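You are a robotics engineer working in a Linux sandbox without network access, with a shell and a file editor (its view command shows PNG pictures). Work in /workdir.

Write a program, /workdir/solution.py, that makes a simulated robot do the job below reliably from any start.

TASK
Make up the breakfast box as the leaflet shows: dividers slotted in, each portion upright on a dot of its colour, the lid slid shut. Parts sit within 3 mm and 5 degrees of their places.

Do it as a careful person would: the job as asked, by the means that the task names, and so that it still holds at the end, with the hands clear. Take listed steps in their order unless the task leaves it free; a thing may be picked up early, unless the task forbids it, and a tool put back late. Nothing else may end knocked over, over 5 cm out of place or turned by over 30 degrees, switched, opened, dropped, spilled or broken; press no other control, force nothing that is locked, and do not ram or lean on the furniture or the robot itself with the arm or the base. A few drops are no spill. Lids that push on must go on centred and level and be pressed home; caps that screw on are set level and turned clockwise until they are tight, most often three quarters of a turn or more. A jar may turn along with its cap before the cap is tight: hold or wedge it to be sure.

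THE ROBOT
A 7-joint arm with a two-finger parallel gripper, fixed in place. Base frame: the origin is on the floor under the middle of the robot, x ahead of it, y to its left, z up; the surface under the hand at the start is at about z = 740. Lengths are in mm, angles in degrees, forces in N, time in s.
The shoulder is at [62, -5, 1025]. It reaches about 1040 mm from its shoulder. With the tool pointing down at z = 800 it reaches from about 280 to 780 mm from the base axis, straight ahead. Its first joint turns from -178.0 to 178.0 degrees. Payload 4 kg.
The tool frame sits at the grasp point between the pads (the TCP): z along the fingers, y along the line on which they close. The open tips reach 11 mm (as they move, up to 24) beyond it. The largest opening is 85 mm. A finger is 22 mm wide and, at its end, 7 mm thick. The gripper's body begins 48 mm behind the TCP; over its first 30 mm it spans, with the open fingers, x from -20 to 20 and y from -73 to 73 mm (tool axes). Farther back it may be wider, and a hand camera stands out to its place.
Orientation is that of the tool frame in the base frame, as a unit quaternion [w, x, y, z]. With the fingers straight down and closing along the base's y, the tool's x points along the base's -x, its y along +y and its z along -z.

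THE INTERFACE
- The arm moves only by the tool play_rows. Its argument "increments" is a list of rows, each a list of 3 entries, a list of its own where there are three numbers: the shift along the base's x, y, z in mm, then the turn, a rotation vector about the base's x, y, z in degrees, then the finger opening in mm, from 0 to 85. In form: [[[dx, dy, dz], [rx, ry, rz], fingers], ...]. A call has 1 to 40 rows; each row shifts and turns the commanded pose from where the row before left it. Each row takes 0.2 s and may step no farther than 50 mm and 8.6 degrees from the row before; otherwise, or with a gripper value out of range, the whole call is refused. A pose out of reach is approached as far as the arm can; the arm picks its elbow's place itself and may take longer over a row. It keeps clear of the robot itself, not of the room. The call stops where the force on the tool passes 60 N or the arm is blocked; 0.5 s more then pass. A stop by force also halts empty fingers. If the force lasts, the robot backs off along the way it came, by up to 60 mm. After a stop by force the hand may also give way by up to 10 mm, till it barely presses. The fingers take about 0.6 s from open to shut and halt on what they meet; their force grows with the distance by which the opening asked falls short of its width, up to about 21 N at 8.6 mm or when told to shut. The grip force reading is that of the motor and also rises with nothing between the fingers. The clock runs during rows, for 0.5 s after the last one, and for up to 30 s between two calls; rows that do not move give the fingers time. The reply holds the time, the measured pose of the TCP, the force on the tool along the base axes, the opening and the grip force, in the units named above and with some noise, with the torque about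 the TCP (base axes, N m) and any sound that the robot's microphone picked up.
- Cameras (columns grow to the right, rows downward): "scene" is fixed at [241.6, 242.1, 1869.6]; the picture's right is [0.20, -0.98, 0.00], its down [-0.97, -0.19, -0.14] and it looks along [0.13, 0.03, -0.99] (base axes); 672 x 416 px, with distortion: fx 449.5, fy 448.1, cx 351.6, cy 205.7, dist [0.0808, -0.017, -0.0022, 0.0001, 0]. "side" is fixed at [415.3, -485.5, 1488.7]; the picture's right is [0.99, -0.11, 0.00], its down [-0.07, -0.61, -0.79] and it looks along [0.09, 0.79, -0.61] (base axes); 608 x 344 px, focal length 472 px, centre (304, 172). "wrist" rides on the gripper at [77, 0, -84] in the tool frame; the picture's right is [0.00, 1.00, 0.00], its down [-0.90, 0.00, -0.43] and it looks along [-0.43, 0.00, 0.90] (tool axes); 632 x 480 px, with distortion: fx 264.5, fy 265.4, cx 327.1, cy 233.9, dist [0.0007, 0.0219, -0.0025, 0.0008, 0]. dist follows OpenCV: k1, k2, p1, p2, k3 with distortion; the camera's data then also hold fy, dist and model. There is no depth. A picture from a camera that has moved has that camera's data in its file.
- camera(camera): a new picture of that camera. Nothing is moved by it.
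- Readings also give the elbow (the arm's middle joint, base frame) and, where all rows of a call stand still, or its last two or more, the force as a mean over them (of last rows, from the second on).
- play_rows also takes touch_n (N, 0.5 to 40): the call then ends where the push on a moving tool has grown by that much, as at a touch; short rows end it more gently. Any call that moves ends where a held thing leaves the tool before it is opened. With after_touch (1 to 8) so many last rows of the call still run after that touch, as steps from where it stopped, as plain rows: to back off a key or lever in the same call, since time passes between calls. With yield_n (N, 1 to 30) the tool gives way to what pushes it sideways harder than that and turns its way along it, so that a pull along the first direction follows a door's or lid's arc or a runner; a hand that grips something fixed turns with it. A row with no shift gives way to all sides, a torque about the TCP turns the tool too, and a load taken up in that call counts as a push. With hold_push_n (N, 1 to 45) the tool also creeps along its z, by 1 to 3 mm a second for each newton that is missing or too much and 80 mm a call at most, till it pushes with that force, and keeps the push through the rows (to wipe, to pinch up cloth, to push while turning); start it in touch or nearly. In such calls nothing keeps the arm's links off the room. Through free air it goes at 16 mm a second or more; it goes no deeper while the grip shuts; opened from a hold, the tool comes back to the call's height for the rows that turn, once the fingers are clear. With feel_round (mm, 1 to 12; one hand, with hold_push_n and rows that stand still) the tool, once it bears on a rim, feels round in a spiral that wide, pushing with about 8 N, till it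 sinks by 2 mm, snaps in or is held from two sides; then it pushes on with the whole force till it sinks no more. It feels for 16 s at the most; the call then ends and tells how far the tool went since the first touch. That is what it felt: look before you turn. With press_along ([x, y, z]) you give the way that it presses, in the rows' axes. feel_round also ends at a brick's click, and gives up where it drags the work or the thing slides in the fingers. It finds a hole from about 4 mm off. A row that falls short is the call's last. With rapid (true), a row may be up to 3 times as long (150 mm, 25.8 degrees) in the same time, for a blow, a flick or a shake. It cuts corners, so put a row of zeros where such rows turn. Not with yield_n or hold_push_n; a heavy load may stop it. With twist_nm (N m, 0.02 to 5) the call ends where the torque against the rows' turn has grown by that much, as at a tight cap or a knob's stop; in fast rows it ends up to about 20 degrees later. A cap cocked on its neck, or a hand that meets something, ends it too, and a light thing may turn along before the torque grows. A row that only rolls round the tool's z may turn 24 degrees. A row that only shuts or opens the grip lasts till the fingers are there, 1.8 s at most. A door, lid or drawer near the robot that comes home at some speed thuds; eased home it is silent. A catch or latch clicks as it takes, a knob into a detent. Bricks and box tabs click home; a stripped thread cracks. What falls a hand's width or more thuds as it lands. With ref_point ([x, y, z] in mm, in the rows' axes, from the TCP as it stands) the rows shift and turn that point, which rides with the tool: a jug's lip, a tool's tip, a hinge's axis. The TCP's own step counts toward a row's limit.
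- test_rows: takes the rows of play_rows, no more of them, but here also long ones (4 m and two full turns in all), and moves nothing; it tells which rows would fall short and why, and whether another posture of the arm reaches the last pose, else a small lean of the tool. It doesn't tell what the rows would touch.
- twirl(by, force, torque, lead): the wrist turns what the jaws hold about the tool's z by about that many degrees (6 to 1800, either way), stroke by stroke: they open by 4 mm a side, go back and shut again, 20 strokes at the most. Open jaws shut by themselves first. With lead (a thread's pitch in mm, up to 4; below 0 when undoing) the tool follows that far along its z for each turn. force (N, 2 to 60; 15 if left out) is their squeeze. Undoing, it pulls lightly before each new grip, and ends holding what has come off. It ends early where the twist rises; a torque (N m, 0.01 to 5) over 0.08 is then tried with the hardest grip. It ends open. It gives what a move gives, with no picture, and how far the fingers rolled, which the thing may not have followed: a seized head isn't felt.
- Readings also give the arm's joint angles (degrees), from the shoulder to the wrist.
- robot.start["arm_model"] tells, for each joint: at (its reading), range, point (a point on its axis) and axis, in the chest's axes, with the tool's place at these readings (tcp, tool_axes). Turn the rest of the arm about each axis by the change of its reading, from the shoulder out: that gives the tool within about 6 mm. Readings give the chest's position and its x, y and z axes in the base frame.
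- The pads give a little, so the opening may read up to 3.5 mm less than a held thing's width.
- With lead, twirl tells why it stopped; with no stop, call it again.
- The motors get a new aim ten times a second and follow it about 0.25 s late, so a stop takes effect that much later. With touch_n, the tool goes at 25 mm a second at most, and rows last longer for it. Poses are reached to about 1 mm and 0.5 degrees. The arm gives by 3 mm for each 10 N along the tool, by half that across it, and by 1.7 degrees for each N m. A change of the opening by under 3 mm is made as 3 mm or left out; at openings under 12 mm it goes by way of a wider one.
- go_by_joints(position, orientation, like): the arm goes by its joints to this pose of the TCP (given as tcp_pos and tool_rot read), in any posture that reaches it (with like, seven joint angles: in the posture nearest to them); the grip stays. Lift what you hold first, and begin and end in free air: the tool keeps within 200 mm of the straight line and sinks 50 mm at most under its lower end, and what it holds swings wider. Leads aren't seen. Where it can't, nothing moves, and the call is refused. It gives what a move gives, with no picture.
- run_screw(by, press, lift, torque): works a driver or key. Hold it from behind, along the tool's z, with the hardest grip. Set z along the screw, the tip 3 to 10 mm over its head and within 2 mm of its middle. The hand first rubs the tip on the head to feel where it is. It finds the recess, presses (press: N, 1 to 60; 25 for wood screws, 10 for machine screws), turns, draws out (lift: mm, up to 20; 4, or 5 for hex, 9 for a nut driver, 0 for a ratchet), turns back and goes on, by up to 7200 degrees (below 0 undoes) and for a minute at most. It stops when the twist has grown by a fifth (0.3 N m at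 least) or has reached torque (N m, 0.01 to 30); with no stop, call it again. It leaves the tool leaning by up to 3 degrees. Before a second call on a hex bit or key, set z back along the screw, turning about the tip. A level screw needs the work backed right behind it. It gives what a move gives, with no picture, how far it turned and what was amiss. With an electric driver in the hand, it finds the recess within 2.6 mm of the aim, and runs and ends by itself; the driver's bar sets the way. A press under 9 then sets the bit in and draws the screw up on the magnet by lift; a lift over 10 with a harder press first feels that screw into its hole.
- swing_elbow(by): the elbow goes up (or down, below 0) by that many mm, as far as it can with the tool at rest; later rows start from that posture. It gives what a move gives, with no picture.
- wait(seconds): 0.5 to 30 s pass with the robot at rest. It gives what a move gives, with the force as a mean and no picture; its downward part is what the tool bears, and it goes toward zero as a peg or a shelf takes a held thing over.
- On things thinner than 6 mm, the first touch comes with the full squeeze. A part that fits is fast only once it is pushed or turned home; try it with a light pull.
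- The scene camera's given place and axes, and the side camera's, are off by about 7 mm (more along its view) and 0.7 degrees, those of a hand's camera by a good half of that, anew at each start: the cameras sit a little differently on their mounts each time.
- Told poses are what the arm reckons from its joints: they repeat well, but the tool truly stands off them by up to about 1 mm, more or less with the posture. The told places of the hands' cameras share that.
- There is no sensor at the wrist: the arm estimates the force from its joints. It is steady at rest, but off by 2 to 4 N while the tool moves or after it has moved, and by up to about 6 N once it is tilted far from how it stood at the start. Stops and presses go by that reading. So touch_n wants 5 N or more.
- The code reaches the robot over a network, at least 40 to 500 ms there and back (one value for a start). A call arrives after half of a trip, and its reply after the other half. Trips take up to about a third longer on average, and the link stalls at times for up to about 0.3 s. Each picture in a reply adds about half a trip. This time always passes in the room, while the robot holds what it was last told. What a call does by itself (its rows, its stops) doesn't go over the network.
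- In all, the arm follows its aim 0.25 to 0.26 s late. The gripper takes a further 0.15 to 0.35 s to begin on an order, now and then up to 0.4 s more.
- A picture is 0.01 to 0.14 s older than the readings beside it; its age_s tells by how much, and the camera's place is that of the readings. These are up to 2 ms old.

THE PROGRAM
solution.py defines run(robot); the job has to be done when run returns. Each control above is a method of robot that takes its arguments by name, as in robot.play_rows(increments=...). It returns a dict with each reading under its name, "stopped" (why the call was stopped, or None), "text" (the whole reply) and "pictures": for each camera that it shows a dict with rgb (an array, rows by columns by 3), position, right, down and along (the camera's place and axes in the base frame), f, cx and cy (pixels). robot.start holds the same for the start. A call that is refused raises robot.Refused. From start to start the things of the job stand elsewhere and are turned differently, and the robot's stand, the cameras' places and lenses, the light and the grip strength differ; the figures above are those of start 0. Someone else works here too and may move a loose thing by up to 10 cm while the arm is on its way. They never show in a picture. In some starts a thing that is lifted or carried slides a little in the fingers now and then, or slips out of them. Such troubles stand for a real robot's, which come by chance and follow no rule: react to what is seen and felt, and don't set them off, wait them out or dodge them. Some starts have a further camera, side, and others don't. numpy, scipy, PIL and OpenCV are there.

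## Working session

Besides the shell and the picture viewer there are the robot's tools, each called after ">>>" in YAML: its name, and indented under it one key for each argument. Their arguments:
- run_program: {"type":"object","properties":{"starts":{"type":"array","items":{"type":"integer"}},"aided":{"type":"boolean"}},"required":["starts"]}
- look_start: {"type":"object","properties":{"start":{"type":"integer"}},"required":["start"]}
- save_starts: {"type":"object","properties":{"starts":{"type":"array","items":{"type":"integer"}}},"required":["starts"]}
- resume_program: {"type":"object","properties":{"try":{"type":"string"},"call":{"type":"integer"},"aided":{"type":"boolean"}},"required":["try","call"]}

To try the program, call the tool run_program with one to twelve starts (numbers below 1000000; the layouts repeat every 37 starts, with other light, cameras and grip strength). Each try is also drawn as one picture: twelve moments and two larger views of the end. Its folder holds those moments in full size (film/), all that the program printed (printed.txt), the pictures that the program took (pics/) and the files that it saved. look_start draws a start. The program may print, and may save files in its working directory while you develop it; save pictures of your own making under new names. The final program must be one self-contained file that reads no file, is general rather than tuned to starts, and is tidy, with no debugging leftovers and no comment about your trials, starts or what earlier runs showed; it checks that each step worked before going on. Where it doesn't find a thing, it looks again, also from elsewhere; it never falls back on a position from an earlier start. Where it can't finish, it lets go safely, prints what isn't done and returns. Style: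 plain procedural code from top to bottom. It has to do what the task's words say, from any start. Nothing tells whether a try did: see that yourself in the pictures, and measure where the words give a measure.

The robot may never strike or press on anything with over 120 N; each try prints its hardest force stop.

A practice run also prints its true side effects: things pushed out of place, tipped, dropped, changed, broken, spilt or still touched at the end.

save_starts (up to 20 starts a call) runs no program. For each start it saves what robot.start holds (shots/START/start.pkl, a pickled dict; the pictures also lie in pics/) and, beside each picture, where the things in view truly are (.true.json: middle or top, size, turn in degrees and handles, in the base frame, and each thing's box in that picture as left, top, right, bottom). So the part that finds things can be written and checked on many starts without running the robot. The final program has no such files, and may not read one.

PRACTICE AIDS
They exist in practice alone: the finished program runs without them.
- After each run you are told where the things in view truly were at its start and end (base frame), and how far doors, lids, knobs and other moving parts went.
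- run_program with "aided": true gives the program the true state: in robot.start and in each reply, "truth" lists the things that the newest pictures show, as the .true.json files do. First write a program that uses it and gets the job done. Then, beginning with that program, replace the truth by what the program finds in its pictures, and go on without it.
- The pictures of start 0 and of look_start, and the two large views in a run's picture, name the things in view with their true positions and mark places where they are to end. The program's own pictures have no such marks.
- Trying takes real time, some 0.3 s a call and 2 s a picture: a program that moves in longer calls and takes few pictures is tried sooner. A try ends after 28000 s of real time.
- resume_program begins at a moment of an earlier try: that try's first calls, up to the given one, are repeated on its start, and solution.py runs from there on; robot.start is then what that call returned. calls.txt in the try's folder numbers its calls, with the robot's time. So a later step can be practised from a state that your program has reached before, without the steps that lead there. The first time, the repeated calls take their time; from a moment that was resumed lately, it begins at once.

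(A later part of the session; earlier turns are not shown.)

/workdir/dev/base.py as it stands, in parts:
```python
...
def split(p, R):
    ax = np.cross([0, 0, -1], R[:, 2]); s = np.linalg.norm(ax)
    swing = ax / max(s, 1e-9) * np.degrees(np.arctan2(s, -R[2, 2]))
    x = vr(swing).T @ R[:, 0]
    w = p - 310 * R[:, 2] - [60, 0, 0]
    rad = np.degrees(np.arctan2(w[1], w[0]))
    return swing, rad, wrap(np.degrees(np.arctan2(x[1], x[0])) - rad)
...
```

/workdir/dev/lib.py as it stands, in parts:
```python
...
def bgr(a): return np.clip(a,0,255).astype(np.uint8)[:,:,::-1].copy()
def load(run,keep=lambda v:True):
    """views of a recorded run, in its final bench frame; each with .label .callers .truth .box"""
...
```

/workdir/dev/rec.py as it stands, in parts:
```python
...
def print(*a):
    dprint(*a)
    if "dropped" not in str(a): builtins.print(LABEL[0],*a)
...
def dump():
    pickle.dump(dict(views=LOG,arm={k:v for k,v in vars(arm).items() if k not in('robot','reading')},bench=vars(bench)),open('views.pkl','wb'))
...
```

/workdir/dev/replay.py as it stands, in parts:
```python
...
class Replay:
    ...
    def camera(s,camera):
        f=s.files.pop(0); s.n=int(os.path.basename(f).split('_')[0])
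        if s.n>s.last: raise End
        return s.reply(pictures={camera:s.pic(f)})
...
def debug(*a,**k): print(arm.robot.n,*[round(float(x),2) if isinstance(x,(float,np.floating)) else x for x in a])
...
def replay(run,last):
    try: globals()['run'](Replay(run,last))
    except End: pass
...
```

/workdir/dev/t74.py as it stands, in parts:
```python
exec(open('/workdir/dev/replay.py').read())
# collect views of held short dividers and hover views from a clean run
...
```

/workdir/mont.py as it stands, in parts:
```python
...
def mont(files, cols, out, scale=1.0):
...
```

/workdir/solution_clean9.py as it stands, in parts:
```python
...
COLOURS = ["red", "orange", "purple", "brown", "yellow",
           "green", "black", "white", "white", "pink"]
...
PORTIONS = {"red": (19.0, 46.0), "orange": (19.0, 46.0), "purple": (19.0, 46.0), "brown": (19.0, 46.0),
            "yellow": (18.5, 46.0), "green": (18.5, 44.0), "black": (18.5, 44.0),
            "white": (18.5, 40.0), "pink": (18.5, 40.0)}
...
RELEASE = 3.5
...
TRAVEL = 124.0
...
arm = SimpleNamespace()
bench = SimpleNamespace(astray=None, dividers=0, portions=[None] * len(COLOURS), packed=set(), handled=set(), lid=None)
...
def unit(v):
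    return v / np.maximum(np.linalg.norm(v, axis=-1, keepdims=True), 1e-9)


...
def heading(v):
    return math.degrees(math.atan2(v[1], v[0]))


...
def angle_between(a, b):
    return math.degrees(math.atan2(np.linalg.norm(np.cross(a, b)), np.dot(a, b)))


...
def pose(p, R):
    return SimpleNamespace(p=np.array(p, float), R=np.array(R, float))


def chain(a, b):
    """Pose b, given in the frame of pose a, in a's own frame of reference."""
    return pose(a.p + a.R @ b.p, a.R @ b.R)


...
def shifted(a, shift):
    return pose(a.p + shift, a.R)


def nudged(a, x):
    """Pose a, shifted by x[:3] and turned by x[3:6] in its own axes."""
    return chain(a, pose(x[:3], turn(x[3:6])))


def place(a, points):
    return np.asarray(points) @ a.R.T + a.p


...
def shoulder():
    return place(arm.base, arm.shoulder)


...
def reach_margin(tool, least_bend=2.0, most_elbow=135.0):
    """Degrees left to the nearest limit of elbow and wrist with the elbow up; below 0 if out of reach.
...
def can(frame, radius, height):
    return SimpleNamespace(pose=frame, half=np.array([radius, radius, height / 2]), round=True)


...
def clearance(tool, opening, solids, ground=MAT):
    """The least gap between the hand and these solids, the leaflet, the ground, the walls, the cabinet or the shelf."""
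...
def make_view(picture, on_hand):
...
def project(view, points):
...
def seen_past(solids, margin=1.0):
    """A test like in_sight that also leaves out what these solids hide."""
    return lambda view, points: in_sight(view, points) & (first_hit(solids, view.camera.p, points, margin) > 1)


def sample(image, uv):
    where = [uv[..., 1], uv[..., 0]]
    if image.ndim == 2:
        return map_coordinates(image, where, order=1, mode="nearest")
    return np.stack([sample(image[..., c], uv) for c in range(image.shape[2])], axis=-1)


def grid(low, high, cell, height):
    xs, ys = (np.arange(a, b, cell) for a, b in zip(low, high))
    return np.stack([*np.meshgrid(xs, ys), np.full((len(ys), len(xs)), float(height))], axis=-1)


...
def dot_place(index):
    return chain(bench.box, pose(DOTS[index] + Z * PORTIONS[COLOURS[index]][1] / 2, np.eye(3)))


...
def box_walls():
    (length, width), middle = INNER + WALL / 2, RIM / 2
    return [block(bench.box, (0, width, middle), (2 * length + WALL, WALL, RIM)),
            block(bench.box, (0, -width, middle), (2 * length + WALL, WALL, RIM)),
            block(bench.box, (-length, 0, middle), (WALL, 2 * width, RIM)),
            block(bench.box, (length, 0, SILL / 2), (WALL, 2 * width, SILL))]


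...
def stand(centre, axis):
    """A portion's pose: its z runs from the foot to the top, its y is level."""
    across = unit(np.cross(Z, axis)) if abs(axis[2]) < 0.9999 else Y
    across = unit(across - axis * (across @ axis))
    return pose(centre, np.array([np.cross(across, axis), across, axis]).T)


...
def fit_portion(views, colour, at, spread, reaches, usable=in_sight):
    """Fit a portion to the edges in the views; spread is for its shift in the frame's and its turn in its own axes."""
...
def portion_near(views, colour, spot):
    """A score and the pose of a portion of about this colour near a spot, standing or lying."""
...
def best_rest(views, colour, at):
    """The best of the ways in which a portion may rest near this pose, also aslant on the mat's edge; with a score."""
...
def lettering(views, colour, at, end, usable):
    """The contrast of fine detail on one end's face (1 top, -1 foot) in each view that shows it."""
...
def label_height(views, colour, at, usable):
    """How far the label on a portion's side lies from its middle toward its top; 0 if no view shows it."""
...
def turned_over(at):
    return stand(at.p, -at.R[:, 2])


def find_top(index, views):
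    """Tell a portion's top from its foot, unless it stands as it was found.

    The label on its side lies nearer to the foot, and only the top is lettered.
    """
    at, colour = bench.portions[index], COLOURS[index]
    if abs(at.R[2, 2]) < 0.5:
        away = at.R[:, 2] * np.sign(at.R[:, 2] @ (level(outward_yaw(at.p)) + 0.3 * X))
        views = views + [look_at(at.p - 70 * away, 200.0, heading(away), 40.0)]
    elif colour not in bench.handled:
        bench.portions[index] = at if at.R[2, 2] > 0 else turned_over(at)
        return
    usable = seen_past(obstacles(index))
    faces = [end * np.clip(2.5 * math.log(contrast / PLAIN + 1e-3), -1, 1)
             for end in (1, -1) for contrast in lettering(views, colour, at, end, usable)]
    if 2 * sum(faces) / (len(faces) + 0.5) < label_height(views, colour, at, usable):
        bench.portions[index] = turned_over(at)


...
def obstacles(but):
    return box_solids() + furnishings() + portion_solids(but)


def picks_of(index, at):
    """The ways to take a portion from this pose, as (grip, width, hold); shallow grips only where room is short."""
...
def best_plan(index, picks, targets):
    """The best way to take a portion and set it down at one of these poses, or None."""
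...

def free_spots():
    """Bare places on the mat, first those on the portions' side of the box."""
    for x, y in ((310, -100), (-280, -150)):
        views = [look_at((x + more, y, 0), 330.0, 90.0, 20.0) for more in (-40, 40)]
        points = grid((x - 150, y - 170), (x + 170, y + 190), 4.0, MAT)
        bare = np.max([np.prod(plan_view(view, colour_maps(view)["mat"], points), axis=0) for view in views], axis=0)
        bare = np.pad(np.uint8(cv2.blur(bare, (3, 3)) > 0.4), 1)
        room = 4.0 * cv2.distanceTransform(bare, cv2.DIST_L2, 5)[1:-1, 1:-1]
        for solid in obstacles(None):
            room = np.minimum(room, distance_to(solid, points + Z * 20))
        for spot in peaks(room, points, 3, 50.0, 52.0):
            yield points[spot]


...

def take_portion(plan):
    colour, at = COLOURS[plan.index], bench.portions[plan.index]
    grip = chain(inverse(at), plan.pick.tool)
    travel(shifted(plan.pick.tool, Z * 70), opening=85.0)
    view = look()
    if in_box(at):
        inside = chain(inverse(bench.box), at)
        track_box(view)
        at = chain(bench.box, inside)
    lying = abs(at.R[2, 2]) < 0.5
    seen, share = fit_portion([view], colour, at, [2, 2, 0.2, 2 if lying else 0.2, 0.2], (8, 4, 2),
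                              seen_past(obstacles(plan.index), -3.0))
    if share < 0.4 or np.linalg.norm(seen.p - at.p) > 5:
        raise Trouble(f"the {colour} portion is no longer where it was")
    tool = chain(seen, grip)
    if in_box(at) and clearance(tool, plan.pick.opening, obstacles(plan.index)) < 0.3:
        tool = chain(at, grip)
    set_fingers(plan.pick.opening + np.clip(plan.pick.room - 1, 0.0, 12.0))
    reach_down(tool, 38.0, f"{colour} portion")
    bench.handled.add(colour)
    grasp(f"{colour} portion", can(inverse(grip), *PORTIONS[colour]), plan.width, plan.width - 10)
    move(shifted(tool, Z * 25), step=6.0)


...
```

View /workdir/runs/064_start1034/film.png

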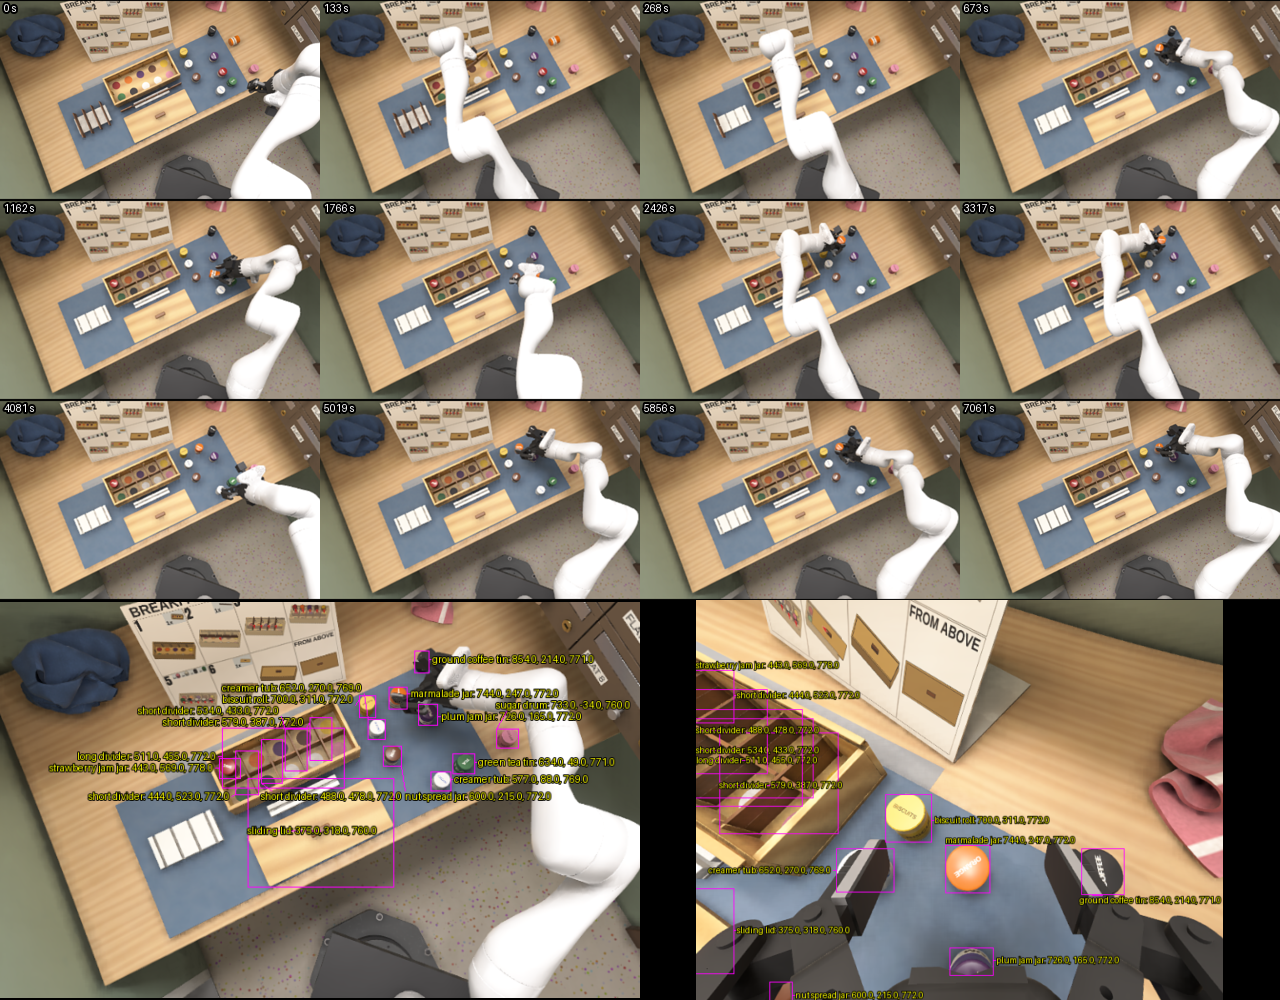

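```bash
cd /workdir; grep -n "debug\|open(\|pickle" solution.py; ls runs/064_start1034; ls runs/064_start1034/pics | wc -l; ls runs/064_start1034/pics | head -12; cat dev/replay.py; cat mont.py; df -h /workdir | tail -1
```

```text
2415:    points = points[was_open(first, points) & is_open(second, points)]
calls.txt
film
film.png
pics
printed.txt
solution.py
1710
000_scene.json
000_scene.png
000_side.json
000_side.png
000_wrist.json
000_wrist.png
004_wrist.json
004_wrist.png
009_wrist.json
009_wrist.png
013_wrist.json
013_wrist.png
"""feeds the pictures of a clean run to the program, with an ideal arm"""
exec(open('/workdir/dev/lib.py').read())
class End(BaseException): pass
class Replay:
    class Refused(Exception): pass
    def __init__(s,run,last=10**6):
        s.folder=f'/workdir/runs/{run}'; s.last=last
        s.start=pickle.load(open(f"/workdir/shots/{run.split('start')[1]}/start.pkl",'rb'))
        for k in list(s.start['pictures']): s.start['pictures'][k]=s.pic(f'{s.folder}/pics/000_{k}.png')
        s.files=sorted((f for f in glob.glob(s.folder+'/pics/*.png') if not os.path.basename(f).startswith('000_')),key=lambda f:int(os.path.basename(f).split('_')[0]))
        w,x,y,z=s.start['tool_rot']; s.at=pose(s.start['tcp_pos'],Rotation.from_quat([x,y,z,w]).as_matrix()); s.g=85.; s.n=0
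        s.mount=chain(inverse(s.at),told_pose(s.start['pictures']['wrist']))
    def pic(s,f): return dict(json.load(open(f[:-3]+'json')),rgb=cv2.imread(f)[:,:,::-1])
    def reply(s,**k):
        x,y,z,w=Rotation.from_matrix(s.at.R).as_quat()
        return {'tcp_pos':s.at.p,'tool_rot':[w,x,y,z],'gripper_width':s.g,'force':np.zeros(3),'stopped':None,'joint angles':[0,0,0,0,0,50,0],'elbow':[0,0,5000],'time':s.n,**k}
    def play_rows(s,increments,**k):
        for d,t,g in increments: s.at=pose(s.at.p+d,turn(t)@s.at.R)
        fr=sys._getframe(1)
        while fr:
            if fr.f_code.co_name=='grasp': s.g=fr.f_locals['width']; return s.reply()
            fr=fr.f_back
        if not arm.held: s.g=g
        return s.reply()
    def wait(s,**k):
        if sys._getframe(2).f_code.co_name=='look':
            now=chain(told_pose(s.pic(s.files[0])),inverse(s.mount))
            if np.linalg.norm(now.p-s.at.p)>6: print('   diverged',s.files[0][-13:],(now.p-s.at.p)@arm.base.R.T); arm.aim=chain(arm.base,now)
            s.at=now
        return s.reply()
    def swing_elbow(s,**k): return s.reply()
    def camera(s,camera):
        f=s.files.pop(0); s.n=int(os.path.basename(f).split('_')[0])
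        if s.n>s.last: raise End
        return s.reply(pictures={camera:s.pic(f)})
VIEWS={}
_make_view=make_view
def make_view(p,h):
    v=VIEWS[arm.robot.n]=_make_view(p,h); return v
def debug(*a,**k): print(arm.robot.n,*[round(float(x),2) if isinstance(x,(float,np.floating)) else x for x in a])
def debug_held(view,seen,share):
    was=chain(view.tool,arm.held.pose); debug('held',share,(seen.p-was.p)@view.tool.R,turn_of(seen.R@was.R.T)@view.tool.R)
def replay(run,last):
    try: globals()['run'](Replay(run,last))
    except End: pass
def view_n(n): return _make_view(arm.robot.pic(f'{arm.robot.folder}/pics/{n:03d}_wrist.png'),True)
import cv2, numpy as np, sys
def mont(files, cols, out, scale=1.0):
    ims=[cv2.imread(f) if isinstance(f,str) else f for f in files]
    ims=[cv2.resize(i,None,fx=scale,fy=scale,interpolation=cv2.INTER_CUBIC if scale>1 else cv2.INTER_AREA) for i in ims]
    h=max(i.shape[0] for i in ims); w=max(i.shape[1] for i in ims)
    rows=(len(ims)+cols-1)//cols
    M=np.zeros((rows*h,cols*w,3),np.uint8)
    for k,i in enumerate(ims):
        M[k//cols*h:k//cols*h+i.shape[0],k%cols*w:k%cols*w+i.shape[1]]=i
    cv2.imwrite(out,M)
if __name__=='__main__':
    mont(sys.argv[4:],int(sys.argv[2]),sys.argv[1],float(sys.argv[3]))
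/dev/vda        252G  6.8G   75G   9% /
```

>>> save_starts:
  starts: [1034]

```text
shots/1034: start.pkl, pics/000_scene.true.json, pics/000_wrist.true.json, pics/000_side.true.json
```

```bash
cd /workdir && cat > dev/t99.py <<'EOF'
exec(open('/workdir/dev/replay.py').read())
def debug_lag(*a): pass
def debug_truth(i): debug('portion',i,bench.portions[i].p,bench.portions[i].R[:,2])
def debug_astray(*a): pass
_pm=plan_move
def plan_move(i):
    p=_pm(i); debug('plan',p and (p.index,p.target.p,p.target.R[:,2],angle_between(p.pick.tool.R[:,2],-Z)))
    pickle.dump(({k:v for k,v in vars(arm).items() if k not in('robot','reading')},vars(bench)),open('/tmp/state.pkl','wb'))
    return p
replay('064_start1034',520)
EOF
timeout 570 python3 dev/t99.py 2>&1 | tail -60
```

```text
26 leaflet [ 20. 164. -15.] -9.0 34.55
48 handle 1.4 0.74
48 lid 0.91 [   0.18 -192.65   -3.52] [-0.   -0.    0.01]
73 hover 0.61 [ 0.   -0.42 -0.  ]
83 held 0.81 [-0.   -0.05  0.03] [-0.   -0.01  0.03]
95 check 0.91 [-0.    0.66 -0.23]
105 hover 0.69 [-0.82 -0.07 -0.05]
113 end [17.8   0.   22.63]
116 held 0.7 [ 0.   -0.09  0.04] [-0.   -0.05  0.06]
128 check 0.84 [-0.   -0.01 -0.27]
138 hover 0.71 [-0.82 -0.22  0.  ]
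146 end [17.2   0.   22.63]
149 held 0.83 [-0.   -0.07 -0.01] [-0.    0.07 -0.01]
161 check 0.79 [ 0.   0.3 -0.2]
171 hover 0.8 [-0.42 -0.54 -0.07]
178 end [17.4   0.   22.63]
182 held 0.72 [-0.   -0.09  0.  ] [-0.    0.09 -0.08]
193 check 0.71 [ 0.    0.08 -0.36]
203 hover 0.79 [-0.04 -0.55  0.09]
210 end [17.2   0.   22.63]
214 held 0.8 [-0.   -0.08 -0.02] [-0.    0.15 -0.01]
225 check 0.81 [-0.   -0.24 -0.28]
234 portion 0 [ 356.14 -139.04   17.  ] [-0. -0.  1.]
234 plan (0, array([-127.82,   32.1 ,   23.2 ]), array([0., 0., 1.]), 0.00012309604605729383)
245 held 0.72 [-0.29 -0.13 -0.1 ] [ 0.01 -0.01 -0.  ]
250 held 0.75 [ 0.06 -0.04 -0.06] [-0.01 -0.01 -0.  ]
250 unwind it fell short [0, 0, 0, 0, 0, 50, 0]
Traceback (most recent call last):
  File "/workdir/dev/t99.py", line 10, in <module>
    replay('064_start1034',520)
    ~~~~~~^^^^^^^^^^^^^^^^^^^^^
  File "<string>", line 44, in replay
  File "/workdir/src/90_run.py", line 29, in run
    if not attempt(*step):
           ~~~~~~~^^^^^^^
  File "/workdir/src/90_run.py", line 8, in attempt
    step(*arguments)
    ~~~~^^^^^^^^^^^^
  File "/workdir/src/70_portions.py", line 312, in pack
    put_portion(plan)
    ~~~~~~~~~~~^^^^^^
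  File "/workdir/src/70_portions.py", line 246, in put_portion
    travel(shifted(tool, Z * 75))
    ~~~~~~^^^^^^^^^^^^^^^^^^^^^^^
  File "/workdir/src/20_arm.py", line 152, in travel
    unwind()
    ~~~~~~^^
  File "/workdir/src/20_arm.py", line 135, in unwind
    note(arm.robot.go_by_joints(position=told.p.tolist(), orientation=[w, x, y, z],
         ^^^^^^^^^^^^^^^^^^^^^^
AttributeError: 'Replay' object has no attribute 'go_by_joints'
```

```bash
cd /workdir && cat > dev/t100.py <<'EOF'
exec(open('/workdir/dev/lib.py').read())
def debug(*a): print(*a)
a,b=pickle.load(open('/tmp/state.pkl','rb')); vars(arm).update(a); vars(bench).update(b)
print('shoulder',shoulder(),'leaflet',bench.leaflet.pose.p)
bench.packed={0}
bench.portions[1]=stand(place(arm.base,[744,247,772]),Z)
picks=picks_of(1,bench.portions[1]); print(len(picks),[round(angle_between(h.tool.R[:,2],-Z)) for _,_,h in picks])
print(best_plan(1,picks,[dot_place(1)]))
for idx in range(5):
  bench.packed=set(range(idx)); rows=[]
  for grip,w,_ in picks:
    for spin in range(0,360,15):
        tool=chain(nudged(dot_place(idx),[0,0,0,0,0,spin]),grip); above=shifted(tool,Z*(TRAVEL-tool.p[2]))
        rm=min(reach_margin(tool),reach_margin(above))
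        if rm>-3 and angle_between(tool.R[:,2],-Z)<62: rows.append((round(angle_between(tool.R[:,2],-Z)),round(heading(tool.R[:,0])),round(rm,1),round(clearance(above,85.,[]),1),round(clearance(tool,w+RELEASE,[]),1),round(clearance(tool,w+RELEASE,obstacles(1)),1)))
  print(idx,sorted(rows,key=lambda r:-min(r[2],r[3]-5,r[5]))[:8])
EOF
python3 dev/t100.py
```

```text
shoulder [   2.74 -640.44  269.82] leaflet [ 37.34 273.46 104.35]
18 [45, 40, 35, 30, 25, 20, 15, 10, 10, 15, 20, 25, 30, 35, 40, 45, 50, 55]
namespace(index=1, pick=namespace(tool=namespace(p=array([309.86,  16.28,  43.08]), R=array([[ 0.7 ,  0.71,  0.12],
       [ 0.7 , -0.71,  0.12],
       [ 0.17,  0.  , -0.98]])), opening=43.0, room=26.053095700937632, merit=7.0), width=38.0, target=namespace(p=array([-63.82,  32.03,  23.2 ]), R=array([[ 1.,  0.,  0.],
       [-0.,  1.,  0.],
       [ 0.,  0.,  1.]])), merit=10.302674920710468)
0 [(10, -45, 9.1, 105.6, 31.9, 0.7), (10, 135, 25.3, 105.6, 31.9, 0.7), (25, -45, 15.0, 115.7, 27.9, 0.6), (20, -45, 19.0, 116.2, 29.3, 0.6), (15, -45, 13.3, 116.8, 30.7, 0.6), (15, 135, 28.2, 116.8, 30.7, 0.6), (20, 135, 21.1, 116.2, 29.3, 0.6), (25, 135, 15.0, 115.7, 27.9, 0.6)]
1 [(10, -135, 24.4, 105.6, 31.9, 0.7), (10, -45, 15.2, 105.7, 31.9, 0.7), (10, 45, 24.4, 105.6, 31.9, 0.7), (10, 135, 27.3, 105.7, 31.9, 0.7), (25, -135, 25.6, 115.7, 27.9, 0.6), (25, -45, 17.4, 115.7, 27.9, 0.6), (20, -135, 29.0, 116.2, 29.3, 0.6), (20, -45, 22.5, 116.2, 29.3, 0.6)]
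2 [(10, -135, 21.8, 105.7, 31.9, 0.7), (10, -45, 21.2, 105.8, 31.9, 0.7), (10, 45, 27.0, 105.7, 31.9, 0.7), (10, 135, 27.2, 105.8, 31.9, 0.7), (25, -135, 21.3, 115.7, 27.9, 0.6), (25, -45, 20.9, 115.7, 27.9, 0.6), (20, -135, 25.3, 116.2, 29.3, 0.6), (20, -45, 25.0, 116.2, 29.3, 0.6)]
3 [(10, -135, 15.9, 105.7, 31.9, 0.7), (10, -45, 24.8, 105.8, 31.9, 0.7), (10, 45, 27.4, 105.7, 31.9, 0.7), (10, 135, 24.8, 105.8, 31.9, 0.7), (25, -135, 17.7, 115.7, 27.9, 0.6), (25, -45, 25.2, 115.7, 27.9, 0.6), (20, -135, 22.7, 116.2, 29.3, 0.6), (20, -45, 28.6, 116.2, 29.3, 0.6)]
4 [(10, -135, 9.7, 105.8, 31.9, 0.7), (10, 45, 25.6, 105.8, 31.9, 0.7), (25, -135, 15.2, 115.7, 27.9, 0.6), (20, -135, 19.8, 116.2, 29.3, 0.6), (15, -135, 14.0, 116.8, 30.7, 0.6), (15, 45, 28.2, 116.8, 30.7, 0.6), (20, 45, 21.1, 116.2, 29.3, 0.6), (25, 45, 15.2, 115.7, 27.9, 0.6)]
```

```bash
cd /workdir && python3 - <<'EOF'
import glob,os,cv2
from mont import mont
fs=sorted((f for f in glob.glob('runs/064_start1034/pics/*wrist.png')),key=lambda f:int(os.path.basename(f).split('_')[0]))
fs=[f for f in fs if int(os.path.basename(f).split('_')[0])>=262][:56]
ims=[]
for f in fs:
    im=cv2.imread(f); cv2.putText(im,os.path.basename(f)[:4],(10,50),0,1.6,(0,0,255),4); ims.append(im)
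mont(ims,8,'v/a.png',0.38)
EOF
```

```text
(no output)
```

View /workdir/v/a.png

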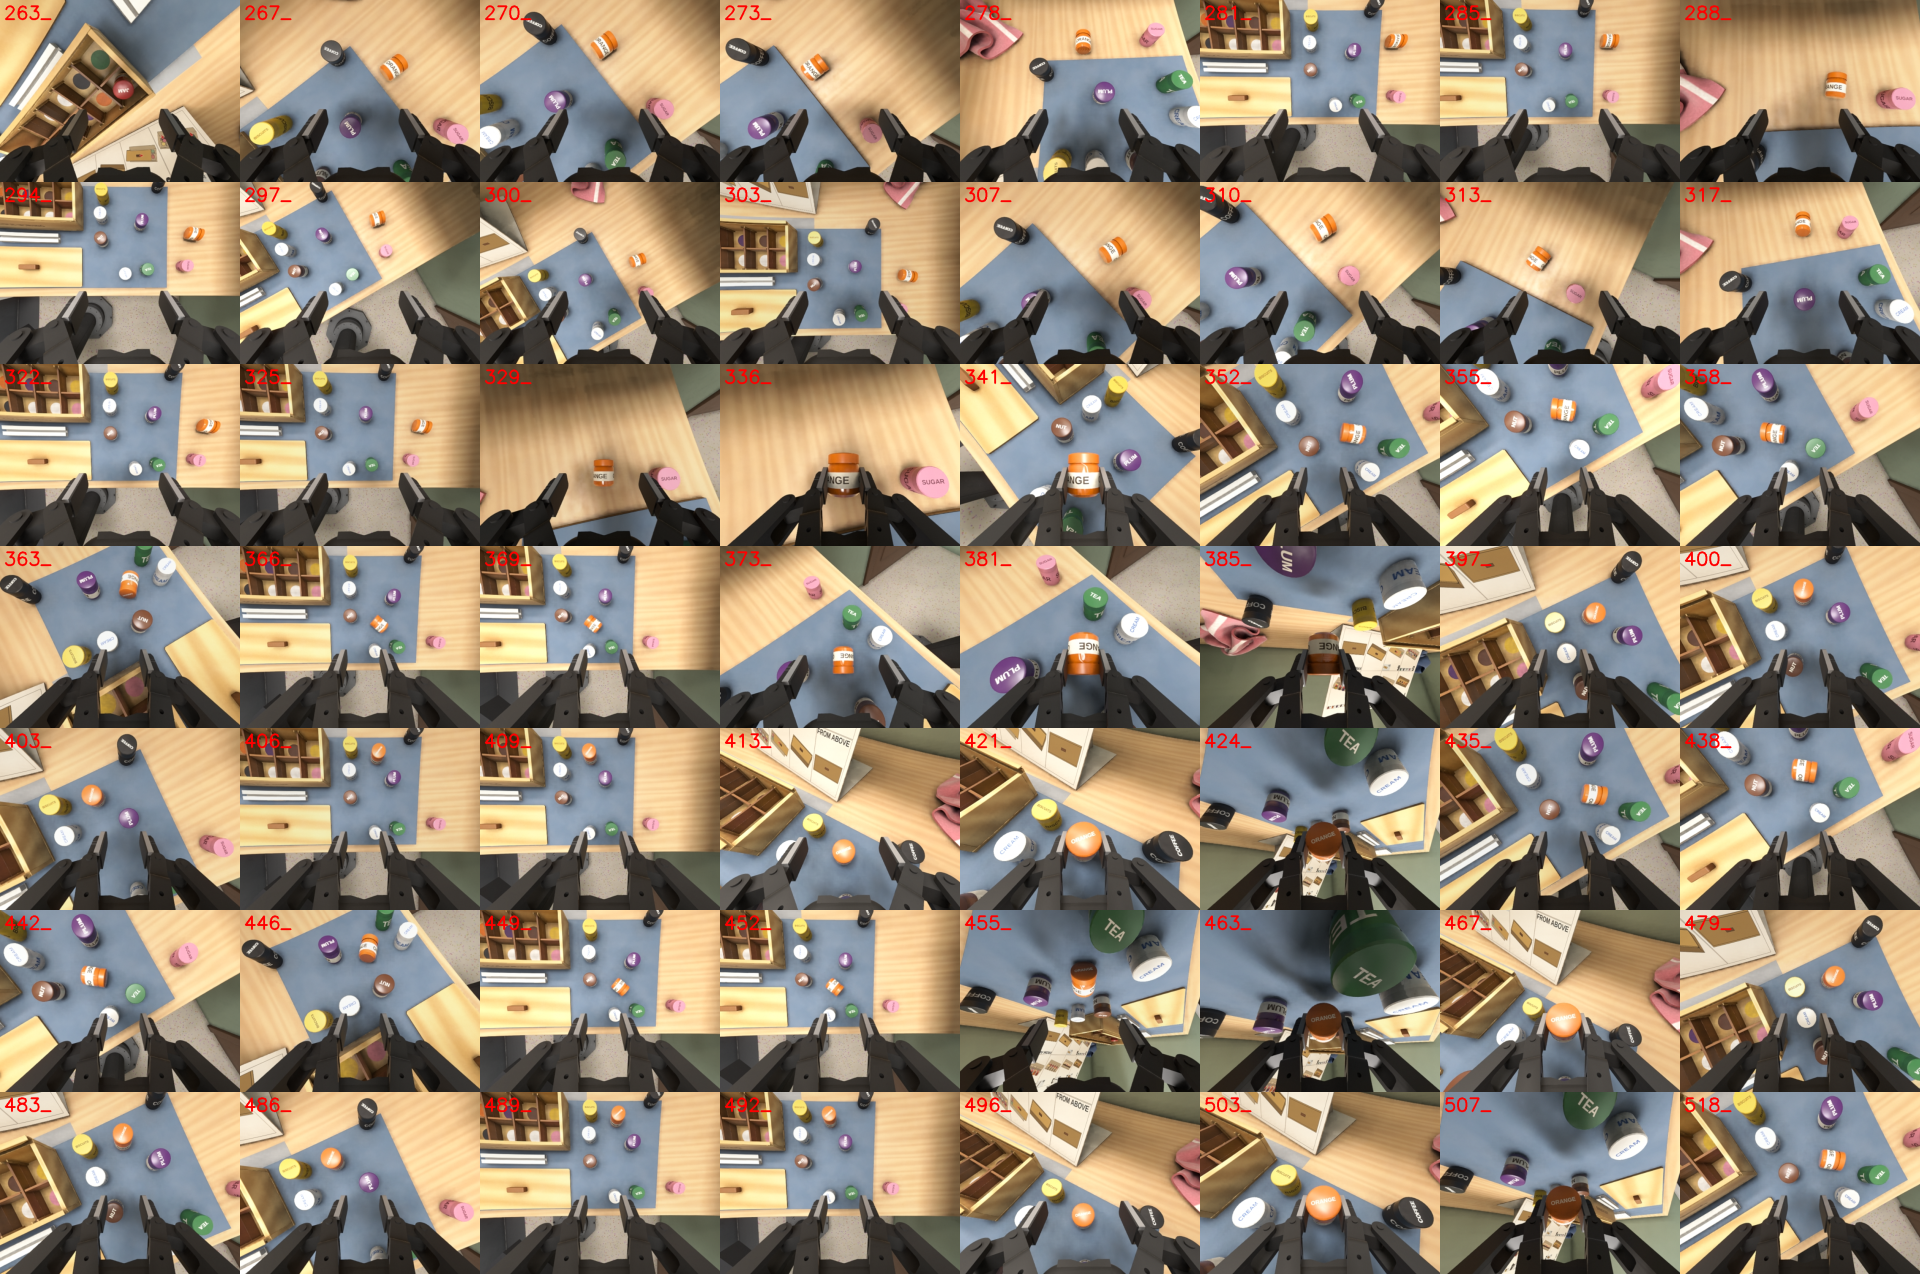

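```bash
cd /workdir && grep -ln "lettering" dev/*.py; cat > dev/t101.py <<'EOF'
exec(open('/workdir/dev/lib.py').read())
def debug(*a): print(*a)
a,b=pickle.load(open('/tmp/state.pkl','rb')); vars(arm).update(a); vars(bench).update(b); arm.width=42.
F='/workdir/runs/064_start1034/pics/'
def vn(n): return make_view(dict(json.load(open(f'{F}{n:03d}_wrist.json')),rgb=cv2.imread(f'{F}{n:03d}_wrist.png')[:,:,::-1]),True)
ims=[]
for ns in ((397,400,403),(479,483,486)):
    V=[vn(n) for n in ns]
    sc,at=portion_near(V,'orange',place(arm.base,[744,247,772])); at=best_rest(V,'orange',at)[1]; at=at if at.R[2,2]>0 else turned_over(at)
    print(sc,at.p,at.R[:,2],lettering(V,'orange',at,1,in_sight),label_height(V,'orange',at,in_sight))
    for v in V:
        face=place(at,grid((-30,-30),(30,30),0.25,23)); ims.append(bgr(sample(v.rgb,project(v,face)))[::-1])
mont(ims,6,'/workdir/v/a.png')
EOF
python3 dev/t101.py
```

```text
dev/t23.py
1.115863693709688 [312.29  15.8   17.  ] [-0. -0.  1.] [0.023724541068077087, 0.020730212330818176, 0.01747075840830803] 0.0
1.0754708387652443 [311.64  18.42  17.  ] [-0. -0.  1.] [0.02447093464434147, 0.02105632983148098, 0.0166496429592371] 0.0
```

View /workdir/v/a.png

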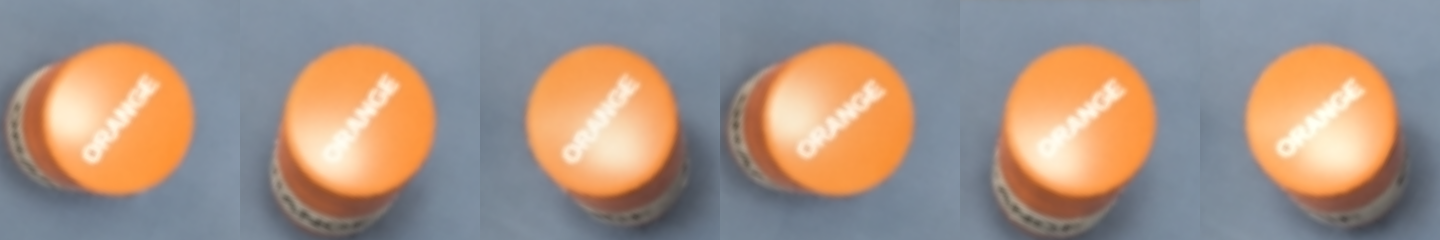

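```bash
cd /workdir && ls runs/*/views.pkl | wc -l; ls runs/*/views.pkl | cut -d/ -f2 | tr '\n' ' '; cat > dev/t102.py <<'EOF'
import sys
exec(open('/workdir/dev/lib.py').read())
def debug(*a): pass
runs=sorted(os.path.basename(os.path.dirname(f)) for f in glob.glob('/workdir/runs/*/views.pkl'))[int(sys.argv[1])::2]
out=[]
for r in runs:
    try: V=load(r,lambda v:False)
    except Exception as e: print(r,'skip',repr(e)[:50]); continue
    if not V or not hasattr(V[0],'packed'): continue
    def add(v,colour,at,end,kind,solids):
        face=place(at,grid((-16,-16),(16.1,16.1),0.8,end*PORTIONS[colour][1]/2)); inner=np.linalg.norm(face-face.mean((0,1)),axis=-1)<11
        c=unit(v.camera.p-at.p)@at.R[:,2]*end
        if c>0.45 and seen_past(solids)(v,face[inner]).all() and np.linalg.norm(v.camera.p-at.p)<350:
            if v.rgb is None: v.rgb=cv2.imread(v.file)[:,:,::-1].astype(np.float32)
            out.append(dict(run=r,t=v.time,colour=colour,end=end,kind=kind,cos=c,d=np.linalg.norm(v.camera.p-at.p),rgb=sample(v.rgb,project(v,face))))
    for k,v in enumerate(V):
        if not v.on_hand or v.box is None: continue
        bench.box=v.box; bench.packed=set(); bench.dividers=5
        if v.label=='chec' and not v.held:
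            for i in v.packed:
                if np.linalg.norm(v.camera.p-dot_place(i).p)<225: add(v,COLOURS[i],dot_place(i),1,'box',box_walls())
        elif v.label[:1]=='p' and v.label[1:].isdigit() and ({'inspect','find_top'}&set(v.callers)):
            i=int(v.label[1:]); nxt=next((w for w in V[k+1:k+6] if not {'inspect','find_top'}&set(w.callers)),None)
            if nxt and nxt.label==v.label and {'take_portion','free_spots'}&set(nxt.callers) and nxt.portions[i]:
                at=nxt.portions[i]; others=[can(p,*PORTIONS[COLOURS[j]]) for j,p in enumerate(nxt.portions) if p and j!=i]+box_walls()
                for end in (1,-1): add(v,COLOURS[i],at,end,'lying' if abs(at.R[2,2])<0.5 else 'up',others)
        if hasattr(v,'file'): v.rgb=None
pickle.dump(out,open(f'/tmp/faces{sys.argv[1]}.pkl','wb')); print(len(out))
EOF
(OMP_NUM_THREADS=1 timeout 560 python3 dev/t102.py 0 & OMP_NUM_THREADS=1 timeout 560 python3 dev/t102.py 1; wait) 2>&1 | tail -20
```

```text
106
009_start17 009_start31 009_start6 010_start15 010_start19 010_start23 010_start26 010_start31 010_start33 010_start34 010_start7 011_start15 012_start15 013_start15 014_start15 016_start15 017_start15 019_start15 020_start15 021_start2 021_start20 021_start6 022_start20 023_start20 023_start35 024_start17 024_start20 024_start33 024_start6 029_start33 030_start42 030_start51 030_start54 030_start56 030_start58 030_start60 030_start68 030_start71 032_start60 033_start56 034_start56 035_start56 036_start56 037_start56 038_start51 038_start56 038_start6 038_start71 039_start51 039_start56 039_start6 039_start71 040_start105 040_start106 040_start108 040_start111 040_start114 040_start116 040_start118 040_start120 040_start95 040_start98 046_start51 046_start56 046_start6 046_start71 047_start51 048_start105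 048_start51 048_start56 048_start6 048_start95 049_start51 049_start56 049_start95 050_start51 050_start56 051_start105 051_start95 053_start1002 053_start1003 053_start1004 056_start1011 056_start1012 056_start1013 056_start1014 056_start1015 056_start1016 056_start1017 056_start1018 057_start1017 058_start1017 059_start1017 060_start1017 061_start1017 062_start1019 062_start1020 062_start1021 062_start1022 062_start1023 062_start1024 062_start1025 062_start1026 062_start1027 062_start1028 063_start1027 039_start6 skip IndexError('list index out of range')
040_start105 skip IndexError('list index out of range')
040_start108 skip IndexError('list index out of range')
040_start114 skip IndexError('list index out of range')
040_start118 skip IndexError('list index out of range')
040_start95 skip IndexError('list index out of range')
Traceback (most recent call last):
  File "/workdir/dev/t102.py", line 26, in <module>
    for end in (1,-1): add(v,COLOURS[i],at,end,'lying' if abs(at.R[2,2])<0.5 else 'up',others)
                       ~~~^^^^^^^^^^^^^^^^^^^^^^^^^^^^^^^^^^^^^^^^^^^^^^^^^^^^^^^^^^^^^^^^^^^^
  File "/workdir/dev/t102.py", line 13, in add
    if c>0.45 and seen_past(solids)(v,face[inner]).all() and np.linalg.norm(v.camera.p-at.p)<350:
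                  ~~~~~~~~~~~~~~~~~^^^^^^^^^^^^^^^
  File "/workdir/src/30_cam.py", line 81, in <lambda>
    return lambda view, points: in_sight(view, points) & (first_hit(solids, view.camera.p, points, margin) > 1)
                                ~~~~~~~~^^^^^^^^^^^^^^
  File "/workdir/src/30_cam.py", line 55, in in_sight
    seen = np.all((uv > 3) & (uv < np.array(view.rgb.shape[1::-1]) - 4), axis=-1)
                                            ^^^^^^^^^^^^^^
AttributeError: 'NoneType' object has no attribute 'shape'
```

```bash
cd /workdir && python3 - <<'EOF'
s=open('dev/t102.py').read()
s=s.replace('''        if c>0.45 and seen_past(solids)(v,face[inner]).all() and np.linalg.norm(v.camera.p-at.p)<350:
            if v.rgb is None: v.rgb=cv2.imread(v.file)[:,:,::-1].astype(np.float32)
''','''        if c>0.45 and v.rgb is None: v.rgb=cv2.imread(v.file)[:,:,::-1].astype(np.float32)
        if c>0.45 and seen_past(solids)(v,face[inner]).all() and np.linalg.norm(v.camera.p-at.p)<350:
''')
open('dev/t102.py','w').write(s)
EOF
(OMP_NUM_THREADS=1 timeout 560 python3 dev/t102.py 0 & OMP_NUM_THREADS=1 timeout 560 python3 dev/t102.py 1; wait) 2>&1 | grep -v skip | tail -20
cat >> dev/t101.py <<'EOF'
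out=[]
for ns in ((397,400,403),(479,483,486)):
    V=[vn(n) for n in ns]
    sc,at=portion_near(V,'orange',place(arm.base,[744,247,772])); at=best_rest(V,'orange',at)[1]; at=at if at.R[2,2]>0 else turned_over(at)
    for v in V: out.append(dict(run='064',t=0,colour='orange',end=1,kind='up',cos=1,d=np.linalg.norm(v.camera.p-at.p),rgb=sample(v.rgb,project(v,place(at,grid((-16,-16),(16.1,16.1),0.8,23))))))
pickle.dump(out,open('/tmp/faces2.pkl','wb'))
EOF
python3 dev/t101.py >/dev/null
cat > dev/t103.py <<'EOF'
import pickle,numpy as np,cv2,sys
sys.path.append('/workdir'); from mont import mont
np.set_printoptions(precision=3,suppress=True,linewidth=170)
D=sum((pickle.load(open(f'/tmp/faces{k}.pkl','rb')) for k in range(3)),[])
g=np.arange(-12,12.1,0.8); inner=np.hypot(*np.meshgrid(g,g))<11
def dog(t,a=0.7,b=2.5): return cv2.GaussianBlur(t,(0,0),a)-cv2.GaussianBlur(t,(0,0),b)
M={'old':lambda p:dog(np.log(p[...,:2]+6).mean(-1))[inner].std(),
   'lin':lambda p:(dog(p)/cv2.GaussianBlur(p.mean(-1),(0,0),2.5)[...,None])[inner].std(0).max(),
   'grey':lambda p:dog(np.log(p.mean(-1)+6))[inner].std(),
   'fine':lambda p:dog(np.log(p.mean(-1)+6),0.7,1.4)[inner].std(),
   'max40':lambda p:dog(np.log(p+40))[inner].std(0).max(),
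   'dd':lambda p:dog(dog(np.log(p+40)),0.5,2.5)[inner].std(0).max(),
   }
if __name__=='__main__':
  for name,f in M.items():
    for d in D: d[name]=float(f(d['rgb'][5:-5,5:-5]))
    print(name,'tops',np.percentile([d[name] for d in D if d['end']>0],[0,0.2,0.5,1,3,10,50]),'feet',np.percentile([d[name] for d in D if d['end']<0],[50,75,85,90,95,98,100]),'1034',np.array([d[name] for d in D[-6:]]))
  print(sum(d['end']>0 for d in D),sum(d['end']<0 for d in D))
  key=sys.argv[1]; ims=[]
  for d in sorted((d for d in D if d['end']>0),key=lambda d:d[key])[:28]+sorted((d for d in D if d['end']<0),key=lambda d:-d[key])[:42]:
    im=cv2.resize(np.uint8(d['rgb'][::-1,:,::-1].clip(0,255)),None,fx=3,fy=3); cv2.putText(im,f"{d[key]*1000:.0f} {d['old']*1000:.0f} {d['kind'][0]}",(2,14),0,0.5,(255,0,0),2); ims.append(im)
  mont(ims,14,'/workdir/v/a.png')
EOF
python3 dev/t103.py max40
```

```text
747
804
old tops [0.01  0.021 0.026 0.028 0.033 0.039 0.077] feet [0.009 0.014 0.023 0.03  0.082 0.14  0.14 ] 1034 [0.024 0.021 0.017 0.024 0.021 0.017]
lin tops [0.015 0.036 0.04  0.041 0.043 0.05  0.1  ] feet [0.012 0.019 0.027 0.033 0.107 0.182 0.186] 1034 [0.075 0.065 0.052 0.073 0.067 0.054]
grey tops [0.011 0.026 0.03  0.032 0.034 0.039 0.078] feet [0.009 0.014 0.021 0.027 0.089 0.145 0.145] 1034 [0.04  0.035 0.028 0.04  0.035 0.028]
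fine tops [0.005 0.012 0.014 0.015 0.017 0.021 0.044] feet [0.005 0.008 0.011 0.014 0.037 0.053 0.058] 1034 [0.017 0.014 0.012 0.017 0.015 0.012]
max40 tops [0.008 0.024 0.027 0.028 0.03  0.037 0.084] feet [0.008 0.012 0.018 0.021 0.068 0.1   0.101] 1034 [0.079 0.068 0.052 0.077 0.069 0.053]
dd tops [0.005 0.016 0.018 0.019 0.021 0.026 0.056] feet [0.006 0.009 0.013 0.016 0.042 0.053 0.059] 1034 [0.047 0.039 0.03  0.045 0.04  0.031]
1495 62
```

View /workdir/v/a.png

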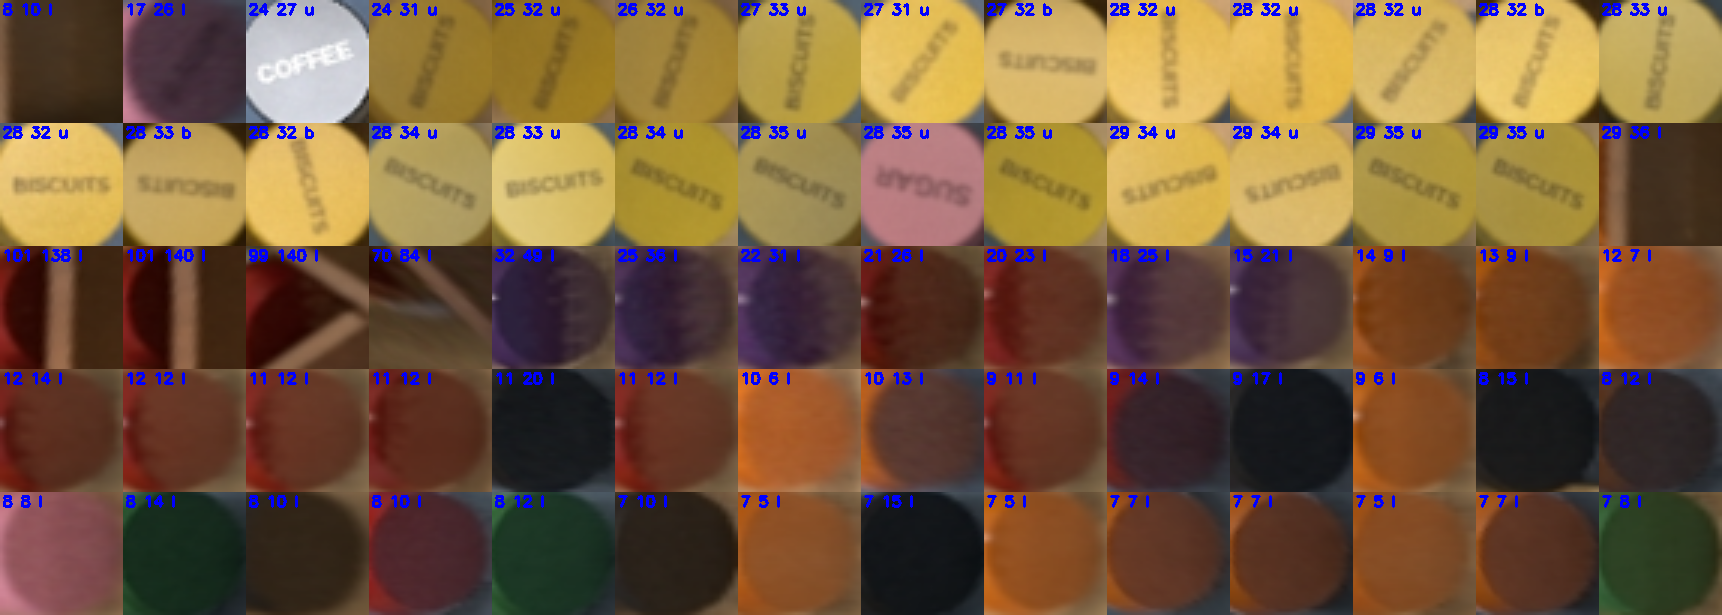

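```bash
cd /workdir && cat > dev/t104.py <<'EOF'
from t103 import *
for off in (40,100):
    f=lambda p:dog(np.log(p+off))[inner].std(0).max()
    for d in D: d['m']=1000*float(f(d['rgb'][5:-5,5:-5]))
    print(off)
    for c in dict.fromkeys(d['colour'] for d in D):
        up=sorted(round(d['m']) for d in D if d['colour']==c and d['end']>0 and d['kind']!='lying'); ly=sorted(round(d['m']) for d in D if d['colour']==c and d['end']>0 and d['kind']=='lying'); ft=sorted((round(d['m']) for d in D if d['colour']==c and d['end']<0),reverse=True)
        print(f'{c:7}','up',up[:6],up[len(up)//2],'lying',ly[:6],'feet',ft[:9], [round(d['m']) for d in D if d['colour']==c and d['end']<0 and d['kind']=='up'])
EOF
cd dev && python3 t104.py
```

```text
40
red     up [65, 69, 70, 77, 82, 83] 119 lying [72, 76, 80, 81, 82, 82] feet [101, 101, 99, 70, 21, 20, 12, 12, 11] []
orange  up [52, 53, 55, 60, 61, 61] 88 lying [8, 29, 29, 30, 48, 54] feet [14, 13, 12, 10, 10, 9, 7, 7, 7] []
purple  up [60, 64, 70, 72, 73, 75] 109 lying [74, 85, 86, 90, 91, 91] feet [32, 25, 22, 18, 15, 5] []
brown   up [72, 73, 77, 77, 83, 83] 115 lying [114, 114, 118, 129] feet [8] []
yellow  up [24, 25, 26, 27, 27, 27] 35 lying [] feet [6, 6] []
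green   up [36, 47, 50, 52, 53, 55] 102 lying [114, 115] feet [8, 8, 7, 6, 6, 6, 6, 6, 5] [4, 3, 3]
black   up [24, 38, 39, 40, 44, 51] 94 lying [116] feet [11, 9, 8, 8, 7, 7] []
white   up [32, 33, 34, 34, 35, 35] 49 lying [] feet [7, 5, 3] []
pink    up [28, 29, 30, 30, 31, 31] 45 lying [17] feet [8, 5, 3] []
100
red     up [50, 53, 54, 58, 60, 61] 85 lying [43, 46, 48, 51, 51, 51] feet [57, 57, 56, 41, 11, 11, 7, 6, 6] []
orange  up [40, 41, 41, 45, 45, 46] 63 lying [4, 17, 17, 17, 28, 33] feet [7, 7, 7, 6, 6, 5, 4, 4, 4] []
purple  up [46, 49, 54, 54, 56, 57] 81 lying [45, 55, 56, 57, 57, 60] feet [18, 14, 12, 11, 9, 3] []
brown   up [54, 55, 59, 59, 62, 63] 84 lying [70, 72, 73, 74] feet [5] []
yellow  up [18, 18, 19, 21, 21, 21] 26 lying [] feet [3, 3] []
green   up [29, 37, 39, 40, 41, 43] 74 lying [72, 72] feet [4, 4, 4, 4, 3, 3, 3, 3, 3] [3, 2, 2]
black   up [20, 29, 30, 32, 35, 38] 67 lying [71] feet [6, 4, 4, 4, 4, 4] []
white   up [26, 27, 27, 27, 27, 27] 38 lying [] feet [4, 3, 3] []
pink    up [22, 22, 22, 22, 23, 23] 33 lying [10] feet [5, 4, 2] []
```

```bash
cd /workdir && cat > dev/t105.py <<'EOF'
import sys,collections
exec(open('/workdir/dev/lib.py').read())
def debug(*a): pass
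runs=sorted(os.path.basename(os.path.dirname(f)) for f in glob.glob('/workdir/runs/0[3456][026]*/views.pkl'))
out=collections.defaultdict(list)
for r in runs:
    try: V=load(r,lambda v:'find_top' in getattr(v,'callers',[]))
    except Exception as e: continue
    for v in V:
        if v.rgb is None or 'find_top' not in v.callers: continue
        bench.box=v.box
        for i,at in enumerate(v.portions):
            if at and i not in v.packed and abs(at.R[2,2])>0.99 and np.linalg.norm(at.p-v.camera.p)<290 and 0.65<unit(v.camera.p-at.p)[2]<0.88:
                at=at if at.R[2,2]>0 else turned_over(at)
                at=fit_portion([v],COLOURS[i],at,[1,1,0.01,0.01,0.01],(3,2))[0]
                others=[can(p,*PORTIONS[COLOURS[j]]) for j,p in enumerate(v.portions) if p and j!=i]+box_walls()
                out[COLOURS[i]].append(round(label_height([v],COLOURS[i],at,seen_past(others)),1))
for c,l in out.items(): print(c,sorted(l))
EOF
timeout 560 python3 dev/t105.py
```

```text
Traceback (most recent call last):
  File "/workdir/dev/t105.py", line 13, in <module>
    if at and i not in v.packed and abs(at.R[2,2])>0.99 and np.linalg.norm(at.p-v.camera.p)<290 and 0.65<unit(v.camera.p-at.p)[2]<0.88:
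              ^^^^^^^^^^^^^^^^^
TypeError: argument of type 'int' is not iterable
```

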